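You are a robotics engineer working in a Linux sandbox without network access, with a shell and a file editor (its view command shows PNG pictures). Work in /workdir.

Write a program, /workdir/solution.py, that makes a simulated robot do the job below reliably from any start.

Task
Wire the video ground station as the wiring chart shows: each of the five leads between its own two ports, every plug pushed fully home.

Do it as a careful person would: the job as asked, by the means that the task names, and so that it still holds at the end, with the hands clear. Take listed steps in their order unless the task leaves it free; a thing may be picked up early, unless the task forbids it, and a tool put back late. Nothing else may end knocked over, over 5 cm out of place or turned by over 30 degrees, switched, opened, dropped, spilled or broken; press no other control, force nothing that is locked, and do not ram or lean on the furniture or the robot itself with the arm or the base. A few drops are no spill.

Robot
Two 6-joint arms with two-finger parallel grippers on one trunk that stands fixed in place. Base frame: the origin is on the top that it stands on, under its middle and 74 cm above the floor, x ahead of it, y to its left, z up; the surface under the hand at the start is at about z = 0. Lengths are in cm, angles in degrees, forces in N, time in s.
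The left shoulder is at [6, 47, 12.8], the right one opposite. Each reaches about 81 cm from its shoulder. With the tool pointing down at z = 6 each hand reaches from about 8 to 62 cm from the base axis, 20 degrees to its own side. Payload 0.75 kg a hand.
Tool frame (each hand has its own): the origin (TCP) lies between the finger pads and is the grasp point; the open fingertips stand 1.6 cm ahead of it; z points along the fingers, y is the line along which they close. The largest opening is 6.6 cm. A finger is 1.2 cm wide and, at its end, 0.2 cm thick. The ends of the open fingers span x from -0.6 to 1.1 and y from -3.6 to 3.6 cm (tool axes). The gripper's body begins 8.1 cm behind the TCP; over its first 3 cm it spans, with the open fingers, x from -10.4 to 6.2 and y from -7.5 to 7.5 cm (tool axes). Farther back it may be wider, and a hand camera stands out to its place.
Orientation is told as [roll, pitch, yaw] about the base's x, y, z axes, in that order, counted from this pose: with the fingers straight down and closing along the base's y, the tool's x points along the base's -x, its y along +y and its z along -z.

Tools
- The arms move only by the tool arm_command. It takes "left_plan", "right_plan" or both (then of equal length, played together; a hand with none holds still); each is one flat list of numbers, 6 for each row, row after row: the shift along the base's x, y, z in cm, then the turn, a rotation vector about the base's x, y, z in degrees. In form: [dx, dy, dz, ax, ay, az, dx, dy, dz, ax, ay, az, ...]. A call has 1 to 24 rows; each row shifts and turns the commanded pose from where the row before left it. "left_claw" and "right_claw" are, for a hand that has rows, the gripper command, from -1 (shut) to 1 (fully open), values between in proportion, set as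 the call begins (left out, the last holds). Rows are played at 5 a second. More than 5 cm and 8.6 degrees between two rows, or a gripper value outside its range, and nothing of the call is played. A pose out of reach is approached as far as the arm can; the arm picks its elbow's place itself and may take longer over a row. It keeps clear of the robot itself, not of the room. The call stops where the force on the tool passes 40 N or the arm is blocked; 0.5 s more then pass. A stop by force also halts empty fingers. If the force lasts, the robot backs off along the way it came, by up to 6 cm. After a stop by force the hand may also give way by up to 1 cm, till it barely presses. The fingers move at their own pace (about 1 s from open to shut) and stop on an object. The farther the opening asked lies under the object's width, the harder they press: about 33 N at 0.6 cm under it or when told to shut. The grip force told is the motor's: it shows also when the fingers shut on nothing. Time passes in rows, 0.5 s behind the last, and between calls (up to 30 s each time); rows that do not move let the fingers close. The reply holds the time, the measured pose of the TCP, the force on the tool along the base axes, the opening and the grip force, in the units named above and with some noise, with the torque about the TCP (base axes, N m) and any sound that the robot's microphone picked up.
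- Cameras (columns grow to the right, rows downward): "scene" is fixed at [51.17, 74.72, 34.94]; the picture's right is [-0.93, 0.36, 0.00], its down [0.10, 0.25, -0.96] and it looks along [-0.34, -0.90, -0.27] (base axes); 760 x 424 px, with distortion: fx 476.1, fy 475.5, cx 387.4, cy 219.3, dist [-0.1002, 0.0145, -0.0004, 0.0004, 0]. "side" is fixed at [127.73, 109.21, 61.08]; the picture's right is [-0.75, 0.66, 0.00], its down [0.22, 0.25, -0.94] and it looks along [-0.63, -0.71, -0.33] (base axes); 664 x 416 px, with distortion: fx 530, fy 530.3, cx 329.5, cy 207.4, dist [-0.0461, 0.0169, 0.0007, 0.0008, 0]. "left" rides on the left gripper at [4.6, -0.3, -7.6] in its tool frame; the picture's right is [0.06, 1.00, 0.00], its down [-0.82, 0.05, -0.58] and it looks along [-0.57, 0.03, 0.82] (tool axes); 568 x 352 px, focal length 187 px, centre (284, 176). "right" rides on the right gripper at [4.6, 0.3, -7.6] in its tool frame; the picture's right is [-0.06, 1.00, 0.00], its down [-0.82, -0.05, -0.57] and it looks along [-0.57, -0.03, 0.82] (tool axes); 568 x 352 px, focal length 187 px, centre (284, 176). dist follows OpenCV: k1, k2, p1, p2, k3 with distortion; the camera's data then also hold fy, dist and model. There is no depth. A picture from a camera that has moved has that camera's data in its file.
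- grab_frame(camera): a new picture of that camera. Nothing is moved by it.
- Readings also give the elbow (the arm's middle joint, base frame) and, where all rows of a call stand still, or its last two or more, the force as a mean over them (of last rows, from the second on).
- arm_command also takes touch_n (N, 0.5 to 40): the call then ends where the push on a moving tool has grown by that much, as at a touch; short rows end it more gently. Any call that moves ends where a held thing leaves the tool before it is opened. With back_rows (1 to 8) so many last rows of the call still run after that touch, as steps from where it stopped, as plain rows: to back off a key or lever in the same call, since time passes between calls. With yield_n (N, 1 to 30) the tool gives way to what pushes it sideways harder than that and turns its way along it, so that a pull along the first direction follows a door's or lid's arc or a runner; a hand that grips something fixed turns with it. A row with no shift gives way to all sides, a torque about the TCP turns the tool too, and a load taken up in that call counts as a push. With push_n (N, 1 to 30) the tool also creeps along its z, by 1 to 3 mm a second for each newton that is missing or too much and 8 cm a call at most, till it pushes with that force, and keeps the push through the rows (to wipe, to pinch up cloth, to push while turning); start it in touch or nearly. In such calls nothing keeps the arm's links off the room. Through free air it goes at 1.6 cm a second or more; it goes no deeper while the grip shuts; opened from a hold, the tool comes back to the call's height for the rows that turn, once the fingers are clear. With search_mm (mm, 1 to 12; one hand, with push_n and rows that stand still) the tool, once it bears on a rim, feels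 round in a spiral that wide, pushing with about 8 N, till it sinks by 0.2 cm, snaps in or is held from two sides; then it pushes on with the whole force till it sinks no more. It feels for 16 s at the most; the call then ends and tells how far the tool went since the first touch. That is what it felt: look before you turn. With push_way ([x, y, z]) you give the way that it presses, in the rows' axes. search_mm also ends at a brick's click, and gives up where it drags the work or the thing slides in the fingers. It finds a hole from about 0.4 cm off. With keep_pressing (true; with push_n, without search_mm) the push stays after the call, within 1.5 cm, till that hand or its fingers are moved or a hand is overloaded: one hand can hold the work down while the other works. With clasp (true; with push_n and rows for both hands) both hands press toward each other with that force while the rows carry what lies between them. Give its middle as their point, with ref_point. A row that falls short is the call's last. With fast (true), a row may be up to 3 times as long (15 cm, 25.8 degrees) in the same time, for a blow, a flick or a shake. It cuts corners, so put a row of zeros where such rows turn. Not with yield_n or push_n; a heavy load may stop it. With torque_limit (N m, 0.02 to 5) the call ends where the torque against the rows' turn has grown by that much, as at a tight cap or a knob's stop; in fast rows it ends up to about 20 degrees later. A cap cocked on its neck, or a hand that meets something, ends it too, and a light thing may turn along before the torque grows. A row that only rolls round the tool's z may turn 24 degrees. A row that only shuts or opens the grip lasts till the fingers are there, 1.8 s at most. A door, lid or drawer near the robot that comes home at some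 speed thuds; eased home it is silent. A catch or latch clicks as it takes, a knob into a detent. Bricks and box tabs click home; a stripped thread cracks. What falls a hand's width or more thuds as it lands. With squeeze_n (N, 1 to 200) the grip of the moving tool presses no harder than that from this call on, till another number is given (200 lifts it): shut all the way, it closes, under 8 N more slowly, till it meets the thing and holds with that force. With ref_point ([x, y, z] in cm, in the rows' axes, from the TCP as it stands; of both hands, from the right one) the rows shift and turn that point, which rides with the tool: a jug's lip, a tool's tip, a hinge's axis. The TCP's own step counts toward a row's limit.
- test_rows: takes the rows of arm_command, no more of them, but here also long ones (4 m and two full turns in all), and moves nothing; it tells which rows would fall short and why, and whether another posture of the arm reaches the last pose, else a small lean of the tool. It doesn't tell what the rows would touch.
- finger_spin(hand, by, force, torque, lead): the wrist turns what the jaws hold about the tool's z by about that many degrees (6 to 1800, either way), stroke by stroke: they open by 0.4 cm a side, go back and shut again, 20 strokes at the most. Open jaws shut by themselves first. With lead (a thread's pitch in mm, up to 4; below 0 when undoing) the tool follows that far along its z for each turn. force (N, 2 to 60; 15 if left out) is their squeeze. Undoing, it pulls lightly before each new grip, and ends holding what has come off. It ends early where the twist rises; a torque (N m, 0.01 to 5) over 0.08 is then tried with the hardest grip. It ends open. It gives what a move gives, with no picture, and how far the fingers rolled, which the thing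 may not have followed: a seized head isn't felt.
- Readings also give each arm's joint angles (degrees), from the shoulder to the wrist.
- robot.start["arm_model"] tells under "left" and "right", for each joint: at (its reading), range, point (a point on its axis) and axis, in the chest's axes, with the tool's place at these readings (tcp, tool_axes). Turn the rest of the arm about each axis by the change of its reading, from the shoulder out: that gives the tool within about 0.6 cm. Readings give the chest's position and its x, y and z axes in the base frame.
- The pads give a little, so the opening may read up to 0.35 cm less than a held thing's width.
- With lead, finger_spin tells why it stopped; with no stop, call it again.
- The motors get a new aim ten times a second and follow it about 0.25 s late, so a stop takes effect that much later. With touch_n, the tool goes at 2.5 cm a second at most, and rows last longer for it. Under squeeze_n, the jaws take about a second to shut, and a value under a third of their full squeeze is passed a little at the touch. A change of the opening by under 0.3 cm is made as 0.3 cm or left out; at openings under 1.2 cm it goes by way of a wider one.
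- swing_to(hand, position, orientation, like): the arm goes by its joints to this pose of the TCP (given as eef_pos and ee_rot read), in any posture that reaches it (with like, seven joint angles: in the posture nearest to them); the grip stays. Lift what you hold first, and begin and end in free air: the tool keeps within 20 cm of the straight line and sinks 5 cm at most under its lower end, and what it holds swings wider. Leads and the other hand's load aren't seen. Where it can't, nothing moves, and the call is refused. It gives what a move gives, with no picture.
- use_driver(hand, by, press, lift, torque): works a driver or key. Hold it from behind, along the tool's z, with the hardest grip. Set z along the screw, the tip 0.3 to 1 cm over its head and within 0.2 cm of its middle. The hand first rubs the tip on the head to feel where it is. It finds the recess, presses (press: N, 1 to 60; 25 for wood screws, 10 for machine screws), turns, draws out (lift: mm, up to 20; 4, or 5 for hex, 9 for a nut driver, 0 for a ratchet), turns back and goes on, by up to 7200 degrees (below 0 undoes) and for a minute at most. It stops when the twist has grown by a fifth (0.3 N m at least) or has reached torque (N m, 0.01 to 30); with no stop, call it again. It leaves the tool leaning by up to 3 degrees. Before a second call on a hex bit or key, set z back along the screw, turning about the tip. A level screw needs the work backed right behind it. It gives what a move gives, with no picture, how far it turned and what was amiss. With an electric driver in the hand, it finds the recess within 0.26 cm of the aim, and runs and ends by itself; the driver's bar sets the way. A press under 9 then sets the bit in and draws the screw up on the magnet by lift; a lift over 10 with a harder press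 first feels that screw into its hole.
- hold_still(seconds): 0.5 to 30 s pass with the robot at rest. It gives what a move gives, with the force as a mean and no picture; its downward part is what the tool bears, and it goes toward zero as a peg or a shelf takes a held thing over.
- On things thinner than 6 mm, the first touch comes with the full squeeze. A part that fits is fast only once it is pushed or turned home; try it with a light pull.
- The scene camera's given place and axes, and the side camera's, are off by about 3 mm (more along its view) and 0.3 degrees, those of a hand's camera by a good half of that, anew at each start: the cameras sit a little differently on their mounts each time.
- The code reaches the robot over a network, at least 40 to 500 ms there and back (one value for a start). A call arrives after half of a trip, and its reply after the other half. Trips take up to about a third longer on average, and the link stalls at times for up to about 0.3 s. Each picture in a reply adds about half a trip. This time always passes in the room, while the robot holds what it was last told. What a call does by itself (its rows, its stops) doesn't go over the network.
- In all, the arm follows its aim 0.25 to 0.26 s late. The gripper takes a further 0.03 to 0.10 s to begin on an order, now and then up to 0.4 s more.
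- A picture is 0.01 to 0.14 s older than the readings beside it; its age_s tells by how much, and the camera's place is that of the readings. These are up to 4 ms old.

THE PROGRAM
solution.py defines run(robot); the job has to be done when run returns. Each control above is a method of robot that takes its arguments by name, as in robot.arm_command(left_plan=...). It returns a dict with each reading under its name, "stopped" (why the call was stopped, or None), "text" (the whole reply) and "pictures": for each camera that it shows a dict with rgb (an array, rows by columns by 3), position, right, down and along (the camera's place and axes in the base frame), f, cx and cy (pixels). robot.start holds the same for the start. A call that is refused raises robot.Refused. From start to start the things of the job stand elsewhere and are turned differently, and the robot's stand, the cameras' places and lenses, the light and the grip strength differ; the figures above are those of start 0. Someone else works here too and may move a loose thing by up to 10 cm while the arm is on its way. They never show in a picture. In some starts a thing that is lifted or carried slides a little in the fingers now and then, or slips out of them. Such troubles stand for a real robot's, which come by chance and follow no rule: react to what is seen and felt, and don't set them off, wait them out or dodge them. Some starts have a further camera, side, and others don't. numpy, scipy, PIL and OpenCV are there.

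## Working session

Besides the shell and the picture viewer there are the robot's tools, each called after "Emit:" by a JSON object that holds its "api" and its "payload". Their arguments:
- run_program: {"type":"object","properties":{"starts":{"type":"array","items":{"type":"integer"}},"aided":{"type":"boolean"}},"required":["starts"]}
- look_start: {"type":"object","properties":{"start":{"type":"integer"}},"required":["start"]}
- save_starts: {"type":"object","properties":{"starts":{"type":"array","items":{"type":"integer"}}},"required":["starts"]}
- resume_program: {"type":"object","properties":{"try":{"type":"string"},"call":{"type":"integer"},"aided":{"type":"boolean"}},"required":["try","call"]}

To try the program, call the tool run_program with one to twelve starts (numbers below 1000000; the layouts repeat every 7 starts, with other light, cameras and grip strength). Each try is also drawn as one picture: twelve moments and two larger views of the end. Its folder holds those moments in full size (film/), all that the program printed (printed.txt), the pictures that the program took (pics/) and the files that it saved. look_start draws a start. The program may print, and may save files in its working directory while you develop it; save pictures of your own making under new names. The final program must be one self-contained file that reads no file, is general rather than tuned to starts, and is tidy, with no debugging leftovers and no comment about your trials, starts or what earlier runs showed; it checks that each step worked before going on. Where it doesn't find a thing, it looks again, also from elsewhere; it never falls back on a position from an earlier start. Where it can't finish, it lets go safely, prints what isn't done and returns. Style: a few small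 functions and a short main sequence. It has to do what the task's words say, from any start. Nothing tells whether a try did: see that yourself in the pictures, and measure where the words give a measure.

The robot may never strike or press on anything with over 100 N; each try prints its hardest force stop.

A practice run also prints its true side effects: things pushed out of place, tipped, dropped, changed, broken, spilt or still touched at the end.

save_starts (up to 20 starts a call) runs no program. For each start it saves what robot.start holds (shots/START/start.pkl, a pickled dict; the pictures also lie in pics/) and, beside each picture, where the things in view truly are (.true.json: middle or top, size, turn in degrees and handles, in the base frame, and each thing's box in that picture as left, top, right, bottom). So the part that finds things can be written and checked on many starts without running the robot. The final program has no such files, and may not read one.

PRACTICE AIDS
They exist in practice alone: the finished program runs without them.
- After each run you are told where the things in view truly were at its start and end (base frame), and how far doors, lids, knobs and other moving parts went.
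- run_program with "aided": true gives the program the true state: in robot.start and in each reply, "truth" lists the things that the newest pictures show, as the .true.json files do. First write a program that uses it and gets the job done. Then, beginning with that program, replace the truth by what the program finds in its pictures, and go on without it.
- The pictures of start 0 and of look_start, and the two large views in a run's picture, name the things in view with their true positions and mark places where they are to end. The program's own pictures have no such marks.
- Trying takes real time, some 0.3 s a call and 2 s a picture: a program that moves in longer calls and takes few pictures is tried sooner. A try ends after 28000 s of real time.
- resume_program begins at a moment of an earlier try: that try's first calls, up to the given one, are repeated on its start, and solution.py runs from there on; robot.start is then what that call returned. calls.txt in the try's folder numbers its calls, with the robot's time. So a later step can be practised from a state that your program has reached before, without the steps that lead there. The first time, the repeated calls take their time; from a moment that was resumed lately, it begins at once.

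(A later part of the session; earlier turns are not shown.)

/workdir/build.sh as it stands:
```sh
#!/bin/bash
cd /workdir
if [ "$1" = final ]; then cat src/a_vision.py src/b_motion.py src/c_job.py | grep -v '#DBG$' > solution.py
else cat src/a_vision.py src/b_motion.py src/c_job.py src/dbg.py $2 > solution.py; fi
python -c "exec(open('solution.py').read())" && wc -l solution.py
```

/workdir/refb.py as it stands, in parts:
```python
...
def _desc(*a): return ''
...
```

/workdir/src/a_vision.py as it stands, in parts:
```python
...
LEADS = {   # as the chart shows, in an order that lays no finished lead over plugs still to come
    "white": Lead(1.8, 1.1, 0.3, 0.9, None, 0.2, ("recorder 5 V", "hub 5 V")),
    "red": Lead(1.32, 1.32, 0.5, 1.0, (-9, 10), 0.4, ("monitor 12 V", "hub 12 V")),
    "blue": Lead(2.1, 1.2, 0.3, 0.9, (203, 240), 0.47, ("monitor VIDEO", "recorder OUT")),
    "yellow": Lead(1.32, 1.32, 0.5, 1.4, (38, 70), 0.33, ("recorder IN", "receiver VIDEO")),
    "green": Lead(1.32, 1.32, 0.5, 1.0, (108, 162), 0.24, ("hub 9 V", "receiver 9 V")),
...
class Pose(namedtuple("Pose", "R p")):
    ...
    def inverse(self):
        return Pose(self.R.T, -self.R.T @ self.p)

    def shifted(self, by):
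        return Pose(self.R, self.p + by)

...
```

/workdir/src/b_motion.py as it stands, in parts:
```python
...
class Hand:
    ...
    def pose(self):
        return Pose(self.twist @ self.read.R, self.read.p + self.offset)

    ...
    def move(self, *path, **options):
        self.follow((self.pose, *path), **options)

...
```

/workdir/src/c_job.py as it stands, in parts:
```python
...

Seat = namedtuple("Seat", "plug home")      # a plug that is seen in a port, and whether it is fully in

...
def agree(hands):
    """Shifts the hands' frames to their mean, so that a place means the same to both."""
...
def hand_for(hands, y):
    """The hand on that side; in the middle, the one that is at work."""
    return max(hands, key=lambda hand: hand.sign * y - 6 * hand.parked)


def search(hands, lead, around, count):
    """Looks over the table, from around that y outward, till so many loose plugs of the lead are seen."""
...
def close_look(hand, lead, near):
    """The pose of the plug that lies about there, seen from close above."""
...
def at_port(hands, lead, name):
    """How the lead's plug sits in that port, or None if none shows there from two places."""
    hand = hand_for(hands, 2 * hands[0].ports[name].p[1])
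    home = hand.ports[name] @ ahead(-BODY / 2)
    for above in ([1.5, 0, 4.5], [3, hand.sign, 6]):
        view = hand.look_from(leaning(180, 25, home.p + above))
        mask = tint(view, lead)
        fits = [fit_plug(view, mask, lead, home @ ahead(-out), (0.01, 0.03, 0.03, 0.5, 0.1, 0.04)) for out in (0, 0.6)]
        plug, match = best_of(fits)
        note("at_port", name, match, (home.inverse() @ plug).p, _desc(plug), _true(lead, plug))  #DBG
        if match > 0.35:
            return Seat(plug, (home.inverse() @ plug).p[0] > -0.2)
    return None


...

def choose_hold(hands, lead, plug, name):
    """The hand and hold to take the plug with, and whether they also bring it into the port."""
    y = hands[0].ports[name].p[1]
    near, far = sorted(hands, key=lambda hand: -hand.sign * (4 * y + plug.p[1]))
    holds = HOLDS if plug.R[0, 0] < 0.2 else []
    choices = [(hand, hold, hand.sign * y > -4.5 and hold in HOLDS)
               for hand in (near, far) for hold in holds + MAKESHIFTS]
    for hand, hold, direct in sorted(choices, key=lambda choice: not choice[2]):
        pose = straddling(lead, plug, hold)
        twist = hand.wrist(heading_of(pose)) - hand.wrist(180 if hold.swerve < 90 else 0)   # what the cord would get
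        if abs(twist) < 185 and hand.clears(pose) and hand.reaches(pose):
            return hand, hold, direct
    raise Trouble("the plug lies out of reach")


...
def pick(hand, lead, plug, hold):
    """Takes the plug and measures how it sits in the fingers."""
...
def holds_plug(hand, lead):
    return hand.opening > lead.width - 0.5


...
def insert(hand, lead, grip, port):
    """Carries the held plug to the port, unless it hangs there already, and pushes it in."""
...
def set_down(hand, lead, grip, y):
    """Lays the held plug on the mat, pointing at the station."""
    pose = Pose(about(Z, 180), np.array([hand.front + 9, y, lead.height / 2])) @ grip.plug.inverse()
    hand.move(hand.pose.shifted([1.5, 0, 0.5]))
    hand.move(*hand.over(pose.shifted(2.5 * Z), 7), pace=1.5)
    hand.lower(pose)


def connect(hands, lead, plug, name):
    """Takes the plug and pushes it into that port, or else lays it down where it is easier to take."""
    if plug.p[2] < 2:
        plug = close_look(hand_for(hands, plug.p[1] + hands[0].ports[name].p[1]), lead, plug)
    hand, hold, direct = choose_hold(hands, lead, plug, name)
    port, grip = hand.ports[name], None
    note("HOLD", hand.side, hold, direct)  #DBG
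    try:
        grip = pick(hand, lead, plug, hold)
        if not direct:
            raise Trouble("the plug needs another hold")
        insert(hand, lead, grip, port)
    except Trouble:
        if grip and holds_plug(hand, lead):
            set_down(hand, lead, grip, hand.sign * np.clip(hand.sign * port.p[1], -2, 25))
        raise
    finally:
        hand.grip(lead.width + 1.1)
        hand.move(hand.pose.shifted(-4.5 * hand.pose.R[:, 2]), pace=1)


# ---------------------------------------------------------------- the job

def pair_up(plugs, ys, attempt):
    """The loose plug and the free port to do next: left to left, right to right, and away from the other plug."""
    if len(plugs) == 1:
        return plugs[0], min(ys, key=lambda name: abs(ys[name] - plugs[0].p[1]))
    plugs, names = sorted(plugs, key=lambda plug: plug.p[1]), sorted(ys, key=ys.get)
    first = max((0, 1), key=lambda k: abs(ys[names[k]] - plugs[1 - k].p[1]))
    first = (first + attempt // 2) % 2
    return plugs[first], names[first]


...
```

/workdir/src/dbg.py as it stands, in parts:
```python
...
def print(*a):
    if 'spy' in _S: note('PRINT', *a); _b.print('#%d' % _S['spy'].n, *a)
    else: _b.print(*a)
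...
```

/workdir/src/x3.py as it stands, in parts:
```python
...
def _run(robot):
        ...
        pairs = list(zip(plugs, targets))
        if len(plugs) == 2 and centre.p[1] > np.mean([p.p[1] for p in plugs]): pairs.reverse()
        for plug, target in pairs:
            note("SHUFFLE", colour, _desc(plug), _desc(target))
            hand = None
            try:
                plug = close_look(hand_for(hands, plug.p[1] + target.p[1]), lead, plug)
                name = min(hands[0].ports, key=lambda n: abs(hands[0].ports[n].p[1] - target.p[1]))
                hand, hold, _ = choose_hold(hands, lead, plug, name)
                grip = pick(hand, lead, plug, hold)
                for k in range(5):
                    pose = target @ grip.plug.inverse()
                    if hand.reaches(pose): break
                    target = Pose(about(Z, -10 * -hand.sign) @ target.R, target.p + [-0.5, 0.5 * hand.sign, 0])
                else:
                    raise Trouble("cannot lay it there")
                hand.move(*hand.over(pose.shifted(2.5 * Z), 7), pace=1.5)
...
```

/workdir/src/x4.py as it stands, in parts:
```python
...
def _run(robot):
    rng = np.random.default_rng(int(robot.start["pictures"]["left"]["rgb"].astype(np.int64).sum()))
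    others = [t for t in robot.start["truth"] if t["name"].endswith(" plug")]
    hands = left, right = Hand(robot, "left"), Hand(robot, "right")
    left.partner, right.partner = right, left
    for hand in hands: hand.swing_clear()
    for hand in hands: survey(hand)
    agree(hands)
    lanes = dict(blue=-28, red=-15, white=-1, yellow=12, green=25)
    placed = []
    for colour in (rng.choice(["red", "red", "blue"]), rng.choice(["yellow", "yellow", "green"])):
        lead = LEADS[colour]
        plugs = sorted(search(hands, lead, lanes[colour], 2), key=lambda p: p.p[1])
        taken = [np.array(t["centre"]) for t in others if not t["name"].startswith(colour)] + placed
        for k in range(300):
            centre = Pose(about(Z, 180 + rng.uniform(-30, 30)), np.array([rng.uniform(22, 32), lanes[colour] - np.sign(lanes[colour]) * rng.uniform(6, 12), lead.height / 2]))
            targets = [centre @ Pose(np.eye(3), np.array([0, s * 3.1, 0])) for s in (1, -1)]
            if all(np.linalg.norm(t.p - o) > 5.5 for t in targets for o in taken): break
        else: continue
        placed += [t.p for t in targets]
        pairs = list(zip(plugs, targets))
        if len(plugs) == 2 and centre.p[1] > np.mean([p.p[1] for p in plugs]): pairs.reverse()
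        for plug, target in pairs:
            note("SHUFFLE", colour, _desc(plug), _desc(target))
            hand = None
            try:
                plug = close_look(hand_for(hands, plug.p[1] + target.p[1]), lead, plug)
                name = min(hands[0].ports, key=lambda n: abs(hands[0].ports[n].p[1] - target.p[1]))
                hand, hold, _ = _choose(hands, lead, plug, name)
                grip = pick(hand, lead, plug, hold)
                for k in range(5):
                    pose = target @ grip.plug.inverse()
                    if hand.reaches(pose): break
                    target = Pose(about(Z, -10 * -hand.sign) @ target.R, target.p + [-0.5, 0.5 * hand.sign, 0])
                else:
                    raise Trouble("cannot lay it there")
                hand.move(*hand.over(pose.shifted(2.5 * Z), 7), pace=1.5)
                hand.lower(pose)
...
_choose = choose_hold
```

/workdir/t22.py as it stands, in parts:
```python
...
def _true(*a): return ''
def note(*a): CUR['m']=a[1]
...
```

```bash
cd /workdir && cat > seats.py <<'E'
import re,glob,sys,numpy as np
rows=[]
for f in sorted(sum([glob.glob(f'runs/{r}_*/notes.txt') for r in sys.argv[1:]],[])):
    for l in open(f):
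        m=re.match(r'at_port (.*?) (-?[\d.]+) \[(.*?)\] \[(.*?)\] hd ([\d.]+) pitch (-?[\d.]+) TRUE d=\[(.*?)\] yaw ([\d.]+) pitch (-?\d+)',l)
        if not m: continue
        match=float(m[2]); off=np.array(m[3].split(),float); d=np.array(m[7].split(),float)
        if match<0.2: continue
        rows.append((f.split('/')[1],m[1],match,off,float(m[5])-180,float(m[6]),d,float(m[8])-180,int(m[9])))
good=[r for r in rows if abs(r[7])<=2 and abs(r[8])<=2 and np.abs(r[6]).max()<0.3]
print(len(rows),len(good))
a=np.array([[r[2],*r[3],r[4],r[5]] for r in good])
for q in (0,0.1,1,50,99,99.9,100): print(q,np.percentile(a,q,axis=0).round(2))
print('worst good');
for r in sorted(good,key=lambda r:-abs(r[3][1]))[:6]: print(r)
for r in sorted(good,key=lambda r:r[2])[:8]: print(r)
print('others'); seen=set()
for r in rows:
    if not any(r is g for g in good) and (r[0],r[1],r[7]) not in seen: seen.add((r[0],r[1],r[7])); print(r)
E
python seats.py 023 024 025 027 028 | sed 's/array//g; s/  */ /g' | cut -c1-150
```

```text
1205 1152
0 [ 0.25 -0.25 -0.08 -0.02 -2.5 -1.9 ]
0.1 [ 0.35 -0.21 -0.08 -0.02 -1.7 -1.8 ]
1 [ 0.59 -0.09 -0.04 -0.02 -1.05 -1.7 ]
50 [ 0.91 0.01 0. 0.02 0.1 -0.2 ]
99 [1. 0.08 0.05 0.05 1.35 1.1 ]
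99.9 [1. 0.11 0.07 0.05 1.9 1.48]
100 [1. 0.12 0.09 0.05 2.2 1.5 ]
worst good
('028_start303', 'hub 9 V', 0.67, ([ 0.03, 0.09, -0.01]), -0.8000000000000114, 0.8, ([-0.13, -0.03, -0.02]), -2.0, 1)
('024_start15', 'monitor 12 V', 0.82, ([-0.02, -0.08, 0.03]), 2.1999999999999886, -1.5, ([-0.08, -0.06, 0.02]), 2.0, 0)
('024_start25', 'monitor 12 V', 0.69, ([-0.03, -0.08, 0.04]), 1.5, -1.9, ([-0.07, -0.06, 0.03]), 2.0, 0)
('027_start209', 'recorder OUT', 0.92, ([-0.01, 0.07, 0.03]), -2.5, -0.2, ([-0.04, -0. , 0.03]), -2.0, 1)
('028_start303', 'hub 9 V', 0.66, ([ 0.04, 0.07, -0.01]), -0.9000000000000057, 0.9, ([-0.14, -0.01, -0.02]), -2.0, 1)
('028_start311', 'receiver VIDEO', 0.61, ([-0.1 , -0.07, 0. ]), -0.4000000000000057, 0.4, ([ 0.01, 0.04, -0. ]), 1.0, 0)
('028_start311', 'hub 9 V', 0.25, ([-0.07, -0.01, 0. ]), 0.0, -0.1, ([ 0.07, -0.03, -0. ]), 1.0, 2)
('028_start311', 'hub 9 V', 0.34, ([ 0.09, 0.02, -0.01]), 1.0999999999999943, -0.1, ([-0.09, -0.06, -0.01]), 1.0, 2)
('028_start304', 'hub 9 V', 0.4, ([ 0.12, -0.03, -0.01]), 1.5, -0.1, ([-0.11, -0.01, -0.01]), 1.0, 1)
('028_start311', 'hub 9 V', 0.43, ([-0.05, -0.02, -0.01]), 0.09999999999999432, 0.3, ([ 0.05, -0.02, -0.01]), 1.0, 2)
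('028_start306', 'recorder IN', 0.49, ([ 0.01, -0.02, 0.01]), 0.4000000000000057, -0.3, ([-0. , -0.02, 0.01]), 0.0, 0)
('028_start311', 'hub 9 V', 0.51, ([ 0.04, 0.03, -0.02]), 1.6999999999999886, 0.9, ([-0.03, -0.06, -0.02]), 1.0, 2)
('028_start312', 'recorder IN', 0.51, ([ 0.03, 0.01, -0. ]), -1.3000000000000114, 0.5, ([-0.03, -0.04, -0.01]), 1.0, 0)
('027_start204', 'hub 9 V', 0.55, ([-0.07, 0.01, -0.01]), 0.19999999999998863, 0.6, ([ 0.09, -0.05, 0.09]), 0.0, -1)
others
('024_start14', 'hub 5 V', 1.0, ([-0.09, 0.02, 0.02]), 0.30000000000001137, -1.5, ([ 0.04, -0.05, 0.12]), 0.0, -3)
('024_start22', 'monitor 12 V', 0.35, ([-0.82, -0.16, 0. ]), 0.0, -0.1, ([ 0.32, -0.17, 1.4 ]), -39.0, -36)
('024_start22', 'monitor 12 V', 0.32, ([-0.62, -0.13, 0. ]), -1.1999999999999886, -0.0, ([ 0.12, -0.21, 1.4 ]), -35.0, -35)
('024_start25', 'monitor 12 V', 0.71, ([ 0.07, -0.07, 0.03]), 0.9000000000000057, -1.5, ([-0.16, 0.03, -0.07]), 1.0, 3)
('025_start23', 'hub 5 V', 1.0, ([-0.1 , -0.01, 0.03]), 0.19999999999998863, -1.7, ([ 0.05, -0.03, 0.12]), 0.0, -3)
('025_start31', 'hub 9 V', 0.79, ([-0.05, 0. , -0.01]), 0.5999999999999943, 0.6, ([ 0.05, -0.04, 0.09]), 0.0, -3)
('027_start200', 'hub 9 V', 0.62, ([-0.06, -0. , -0.01]), 0.4000000000000057, 0.5, ([ 0.07, -0.04, 0.09]), 0.0, -3)
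('027_start206', 'recorder OUT', 0.82, ([-0.19, -0. , 0. ]), -0.4000000000000057, -0.6, ([ 0.05, -0.05, 0.11]), -1.0, -3)
('027_start206', 'monitor 12 V', 0.91, ([-0.27, -0.14, -0. ]), 3.9000000000000057, 0.3, ([-0.13, -0.01, 0. ]), 3.0, 1)
('027_start206', 'recorder OUT', 0.82, ([-0.2 , 0.03, 0.01]), -1.5, -0.9, ([ 0.06, -0.08, 0.12]), -2.0, -3)
('027_start208', 'recorder OUT', 0.97, ([ 0.06, -0.03, 0.03]), 0.0, 1.1, ([-0.1 , -0.01, -0.07]), 0.0, 3)
('027_start208', 'recorder 5 V', 1.0, ([-0.32, -0.21, 0.02]), 5.900000000000006, -1.1, ([ 0.08, -0.02, 0.12]), 6.0, -4)
('027_start208', 'monitor 12 V', 0.93, ([-0.02, -0.12, -0. ]), 3.5999999999999943, 0.3, ([-0.07, -0.02, 0.01]), 3.0, 0)
('027_start209', 'hub 5 V', 0.69, ([-0.31, 0.18, 0.01]), -2.9000000000000057, -0.2, ([0.06, 0.08, 0.11]), -8.0, -3)
('027_start210', 'recorder 5 V', 1.0, ([ 0.01, -0.04, 0.03]), 0.9000000000000057, -0.5, ([-0.05, -0.01, 0.03]), -179.0, 1)
('027_start210', 'hub 5 V', 1.0, ([0.07, 0.02, 0.02]), 0.0, 0.5, ([-0.12, -0.06, -0.09]), -180.0, 3)
('027_start210', 'hub 9 V', 0.66, ([-0.04, 0.01, -0.02]), 0.8000000000000114, 0.6, ([-0.06, -0.04, 0.07]), 0.0, -3)
('027_start210', 'hub 5 V', 1.0, ([-0. , 0.07, 0.02]), -1.4000000000000057, -0.3, ([-0.04, -0.01, 0.02]), 178.0, 0)
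('027_start211', 'monitor VIDEO', 0.84, ([-0.34, -0.09, 0.03]), 2.4000000000000057, -2.1, ([ 0.09, -0.04, 0.22]), 2.0, -6)
('027_start211', 'monitor VIDEO', 0.75, ([-0.29, -0.03, 0.04]), 0.19999999999998863, -2.2, ([ 0.04, -0. , 0.23]), 0.0, -4)
('028_start303', 'receiver 9 V', 0.99, ([ 0.09, -0.01, 0. ]), 0.5, 0.8, ([-0.19, -0.03, -0.11]), 0.0, 3)
('028_start306', 'hub 5 V', 0.33, ([-0.07, 0.18, 0.01]), -1.3000000000000114, -0.1, ([-0.18, 0.18, -0.2 ]), -13.0, 6)
('028_start306', 'hub 5 V', 0.32, ([-0.1 , 0.16, 0.01]), -0.9000000000000057, -0.3, ([-0.14, 0.2 , -0.2 ]), -12.0, 5)
('028_start309', 'hub 9 V', 0.69, ([-0.06, 0.02, -0.01]), 0.5, 0.7, ([-0.04, -0.06, 0.09]), 0.0, -3)
('028_start310', 'recorder 5 V', 1.0, ([-0.07, -0.01, 0.01]), 0.09999999999999432, -1.3, ([ 0.03, -0.03, 0.12]), 0.0, -3)
('028_start310', 'hub 5 V', 1.0, ([-0.11, 0.03, 0.03]), 0.19999999999998863, -1.8, ([ 0.06, -0.06, 0.12]), 0.0, -4)
('028_start312', 'hub 5 V', 1.0, ([-0.07, 0.1 , 0.04]), -2.4000000000000057, -1.0, ([ 0.03, -0.03, 0.04]), -3.0, -1)
('028_start312', 'hub 12 V', 0.91, ([-0.15, 0.03, 0.02]), -0.6999999999999886, -0.4, ([ 0.05, -0.06, 0.12]), -1.0, -4)
('028_start312', 'recorder 5 V', 1.0, ([-0.12, 0.11, 0.05]), -3.4000000000000057, -0.8, ([ 0.07, -0.05, 0.04]), -4.0, -1)
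('028_start313', 'hub 9 V', 0.7, ([ 0.05, 0.03, -0.01]), 0.0, 0.6, ([-0.15, -0.07, -0.12]), 0.0, 3)
('028_start314', 'recorder OUT', 0.98, ([0.05, 0.02, 0.03]), 0.19999999999998863, 0.9, ([-0.09, -0.05, -0.06]), 0.0, 3)
```

```bash
cd /workdir && for s in 302 303 304 305 306 307 309 310 311 312 313 314; do echo -n "$s: "; grep SHUFFLE runs/028_start$s/notes.txt | sed -E 's/SHUFFLE (\w+) \[.*pitch.*\[ *([-0-9.]+) +([-0-9.]+) .*hd ([0-9]+).*/\1(\2,\3|\4)/' | tr '\n' ' '; echo; done; ls runs/028_start302/pics | grep scene
```

```text
302: red(28.52,-5.39|151) red(25.57,-10.84|151) green(30.13,10.13|188) green(29.22,16.26|188) 
303: red(30.47,-3.9|177) red(30.21,-10.09|177) green(28.9,10.49|197) green(27.08,16.42|197) 
304: red(32.,-1.32|164) red(30.31,-7.29|164) green(27.16,11.49|152) green(30.04,16.98|152) 
305: red(32.28,-5.17|173) red(31.55,-11.33|173) yellow(28.71,1.09|199) yellow(26.7,6.96|199) 
306: red(26.45,-1.13|209) red(29.47,-6.55|209) yellow(30.58,2.59|163) yellow(32.31,8.55|163) 
307: blue(28.4,-16.43|206) blue(31.17,-21.97|206) yellow(27.94,0.31|194) yellow(26.44,6.33|194) 
309: red(31.,-5.78|178) red(30.88,-11.98|178) yellow(27.28,2.1|155) yellow(29.81,7.76|155) 
310: blue(31.77,-16.89|161) blue(29.82,-22.78|161) yellow(31.87,2.41|196) yellow(30.15,8.36|196) 
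311: red(28.99,-3.15|200) red(31.18,-8.95|200) green(28.63,12.64|170) green(29.7,18.75|170) 
312: red(30.52,-5.19|184) red(30.97,-11.37|184) green(32.03,11.45|206) green(29.27,17.|206) 
313: red(25.8,-4.91|152) red(22.93,-10.4|152) green(30.07,13.78|162) green(31.94,19.69|162) 
314: blue(27.83,-14.61|161) blue(25.88,-20.49|161) yellow(27.9,2.14|187) yellow(27.12,8.29|187) 
000_scene.json
000_scene.png
186_scene.json
186_scene.png
```

```bash
cd /workdir && python - <<'E'
from PIL import Image
import glob
ims=[]
for s in (304,311,312,302):
    f=sorted(glob.glob(f'runs/028_start{s}/pics/*_scene.png'))[-1]
    a=Image.open(f).convert('RGB').crop((200,200,520,424)).resize((480,336),Image.LANCZOS)
    b=Image.open(f'runs/028_start{s}/film.png').convert('RGB').crop((190,660,470,940)).resize((336,336),Image.LANCZOS)
    ims.append((a,b))
W=Image.new('RGB',(816*2,336*2))
for i,(a,b) in enumerate(ims):
    W.paste(a,(816*(i%2),336*(i//2))); W.paste(b,(816*(i%2)+480,336*(i//2)))
W.save('v/a.png')
E
ls runs/028_start304/film; grep -E '^(JOB|PRINT|leaned)' runs/028_start302/notes.txt | cut -c1-140 | sed -n '15,45p'
```

```text
00_0s.png
01_42s.png
02_83s.png
03_120s.png
04_168s.png
05_233s.png
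06_290s.png
07_401s.png
08_552s.png
09_682s.png
10_798s.png
11_911s.png
PRINT blue lead, monitor VIDEO: the plug needs another hold
JOB blue monitor VIDEO [ 20.78 -23.73   0.6 ] hd 222.4 pitch 0.0 TRUE d=[-0.03 -0.01  0.  ] yaw 222.0 pitch 0
leaned [0.93 0.02 0.04] [20.5  4.  -3.1] 20.00 True None
JOB yellow receiver VIDEO [21.85  9.17  0.66] hd 160.8 pitch -0.1 TRUE d=[-0.08 -0.47  0.06] yaw 180.0 pitch 0
PRINT yellow lead, receiver VIDEO: the plug is not where it was seen
JOB yellow receiver VIDEO [21.12  7.85  0.66] hd 183.0 pitch 0.0 TRUE d=[-0.02 -0.07  0.06] yaw 183.0 pitch 0
PRINT yellow lead, receiver VIDEO: the plug is not where it was seen
JOB yellow receiver VIDEO [21.92  9.21  0.66] hd 158.0 pitch -0.1 TRUE d=[-0.01 -0.43  0.06] yaw 180.0 pitch 0
PRINT yellow lead, receiver VIDEO: the plug is not where it was seen
JOB yellow receiver VIDEO [21.83  9.62  0.66] hd 180.6 pitch -0.0 TRUE d=[-0.1  -0.11  0.06] yaw 180.0 pitch 0
PRINT yellow lead, receiver VIDEO: the plug is not where it was seen
JOB yellow receiver VIDEO [21.97  9.22  0.66] hd 157.6 pitch -0.0 TRUE d=[ 0.04 -0.42  0.06] yaw 180.0 pitch 0
PRINT yellow lead, receiver VIDEO: the plug is not where it was seen
JOB yellow receiver VIDEO [21.9   9.59  0.66] hd 183.8 pitch 0.0 TRUE d=[-0.04 -0.13  0.06] yaw 180.0 pitch 0
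leaned [ 1.4  -0.14  0.02] [19.1 -3.7  1.2] 17.00 True None
JOB yellow recorder IN [21.61 10.82  0.66] hd 175.4 pitch -0.0 TRUE d=[-0.13 -0.09 -0.14] yaw 264.0 pitch -7
PRINT yellow lead, recorder IN: the plug has shifted in the fingers
JOB yellow recorder IN [21.58 -1.8   0.66] hd 195.0 pitch 0.0 TRUE d=[-0.15 -0.18 -0.14] yaw 193.0 pitch 5
leaned [ 1.62 -0.06 -0.09] [15.7  1.7 -1.7] 21.00 True None
JOB green receiver 9 V [28.85 16.04  0.66] hd 195.9 pitch 0.1 TRUE d=[-0.09  0.01  0.06] yaw 196.0 pitch 0
leaned [ 1.03 -0.07  0.15] [20.5 -6.9 -7.4] 17.00 True None
JOB green hub 9 V [28.62 10.6   0.66] hd 241.0 pitch 0.0 TRUE d=[-0.01 -0.03  0.06] yaw 241.0 pitch 0
leaned [ 1.11 -0.08 -0.06] [21.  -2.7  2.1] 20.00 True None
PRINT All five leads are wired.
```

View /workdir/v/a.png

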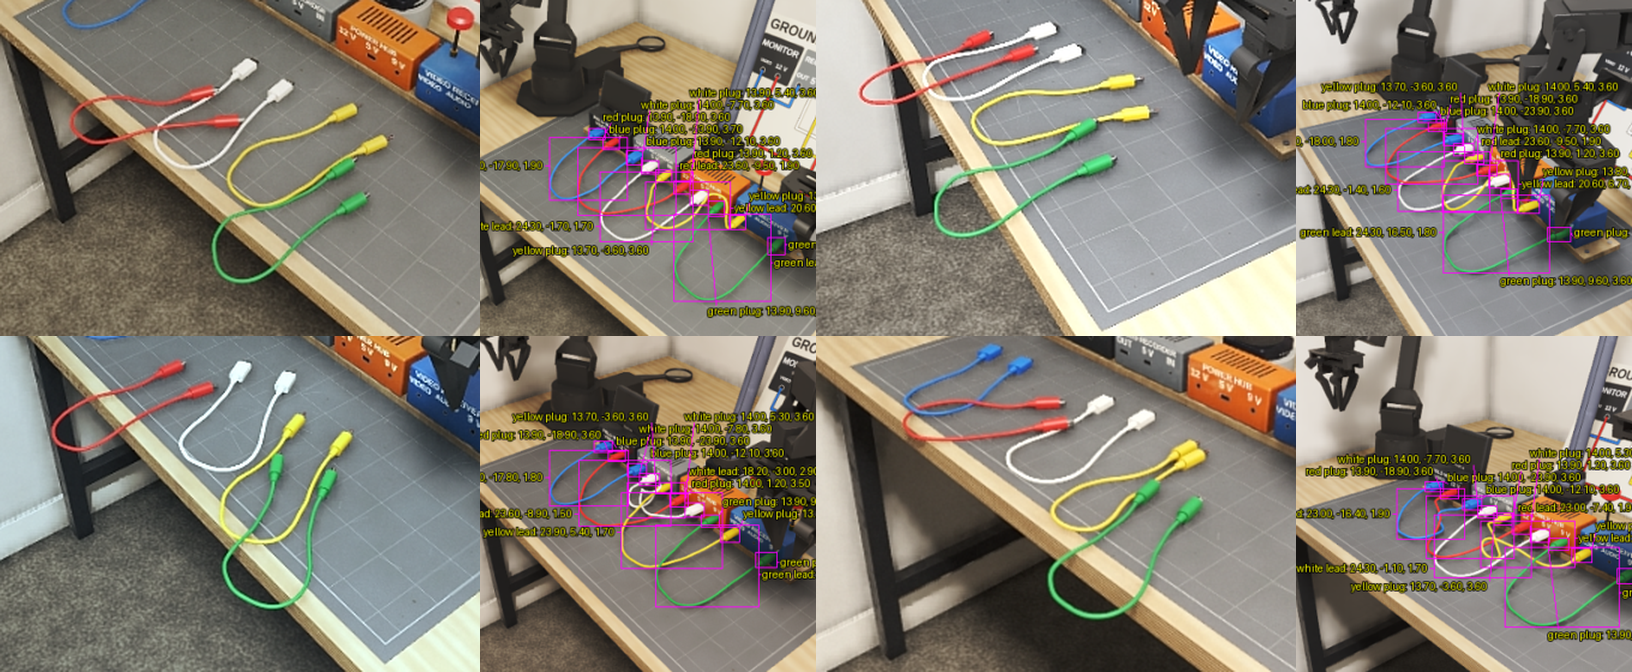

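```bash
cd /workdir && cp -r src old/src_a && python - <<'E'
p='src/c_job.py'; s=open(p).read()
def rep(a,b):
    global s
    assert s.count(a)==1,a
    s=s.replace(a,b)
rep('''            return Seat(plug, (home.inverse() @ plug).p[0] > -0.2)
''','''            deep, aside, _ = home.inverse()(plug.p)
            return Seat(plug, deep > -0.2 and abs(aside) < 0.13)
''')
rep('''# a plug that is seen in a port, and whether it is fully in''','''# a plug that is seen in a port, and whether it is fully in and straight''')
rep('''def choose_hold(hands, lead, plug, name):
    """The hand and hold to take the plug with, and whether they also bring it into the port."""
    y = hands[0].ports[name].p[1]
''','''def choose_hold(hands, lead, plug, y):
    """The hand and hold to take the plug with, and whether they also serve for a port at that y."""
''')
a=s.index('def connect('); b=s.index('# ---------------------------------------------------------------- the job')
s=s[:a]+'''def bring(hands, lead, plug, y, name=None):
    """Takes the plug to that y: into the named port if the hold allows it, or else onto the mat."""
    if plug.p[2] < 2:
        plug = close_look(hand_for(hands, plug.p[1] + y), lead, plug)
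    hand, hold, direct = choose_hold(hands, lead, plug, y)
    note("HOLD", hand.side, hold, direct)  #DBG
    grip = None
    try:
        grip = pick(hand, lead, plug, hold)
        if name and direct:
            insert(hand, lead, grip, hand.ports[name])
            grip = None
    finally:
        if grip and holds_plug(hand, lead):
            set_down(hand, lead, grip, hand.sign * max(hand.sign * y, -2))
        hand.grip(lead.width + 1.1)
        hand.move(hand.pose.shifted(-4.5 * hand.pose.R[:, 2]), pace=1)


'''+s[b:]
rep('''def pair_up(''','''def make_room(hands, colour, earlier):
    """Moves the lead's plugs out of the strip that the earlier leads will cover, lest the cords get hooked."""
    lead, ports = LEADS[colour], hands[0].ports
    side = np.sign(sum(ports[name].p[1] for name in lead.ports))
    edge = max(side * ports[name].p[1] for other in earlier for name in LEADS[other].ports)
    for _ in range(4):
        plugs = sorted(search(hands, lead, side * (edge + 6), 2), key=lambda plug: side * plug.p[1])
        if not plugs or side * plugs[0].p[1] > edge + 1:
            return
        plug, beyond = (plugs[-1], 8) if side * plugs[-1].p[1] < edge + 6 else (plugs[0], 3)
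        note("ROOM", colour, beyond, _desc(plug), _true(lead, plug))  #DBG
        try:
            bring(hands, lead, plug, side * (edge + beyond))
        except Trouble as trouble:
            print(f"{colour} lead: {trouble}")


def pair_up(''')
rep('''            connect(hands, lead, plug, name)
''','''            bring(hands, lead, plug, hands[0].ports[name].p[1], name)
''')
rep('''        agree(hands)
''','''        agree(hands)
        earlier = list(LEADS)
        while len(earlier) > 1:
            make_room(hands, earlier.pop(), earlier)
''')
open(p,'w').write(s)
p='src/x4.py'; s=open(p).read()
rep('''                name = min(hands[0].ports, key=lambda n: abs(hands[0].ports[n].p[1] - target.p[1]))
                hand, hold, _ = _choose(hands, lead, plug, name)
''','''                name = min(hands[0].ports, key=lambda n: abs(hands[0].ports[n].p[1] - target.p[1]))
                hand, hold, _ = _choose(hands, lead, plug, hands[0].ports[name].p[1])
''')
open(p,'w').write(s)
p='src/x3.py'; s=open(p).read()
rep('choose_hold(hands, lead, plug, name)','choose_hold(hands, lead, plug, hands[0].ports[name].p[1])')
open(p,'w').write(s)
E
./build.sh dev src/x4.py; diff old/src_a/c_job.py src/c_job.py | head -5
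```

```text
1058 solution.py
5c5
< Seat = namedtuple("Seat", "plug home")      # a plug that is seen in a port, and whether it is fully in
---
> Seat = namedtuple("Seat", "plug home")      # a plug that is seen in a port, and whether it is fully in and straight
79c79,80
```

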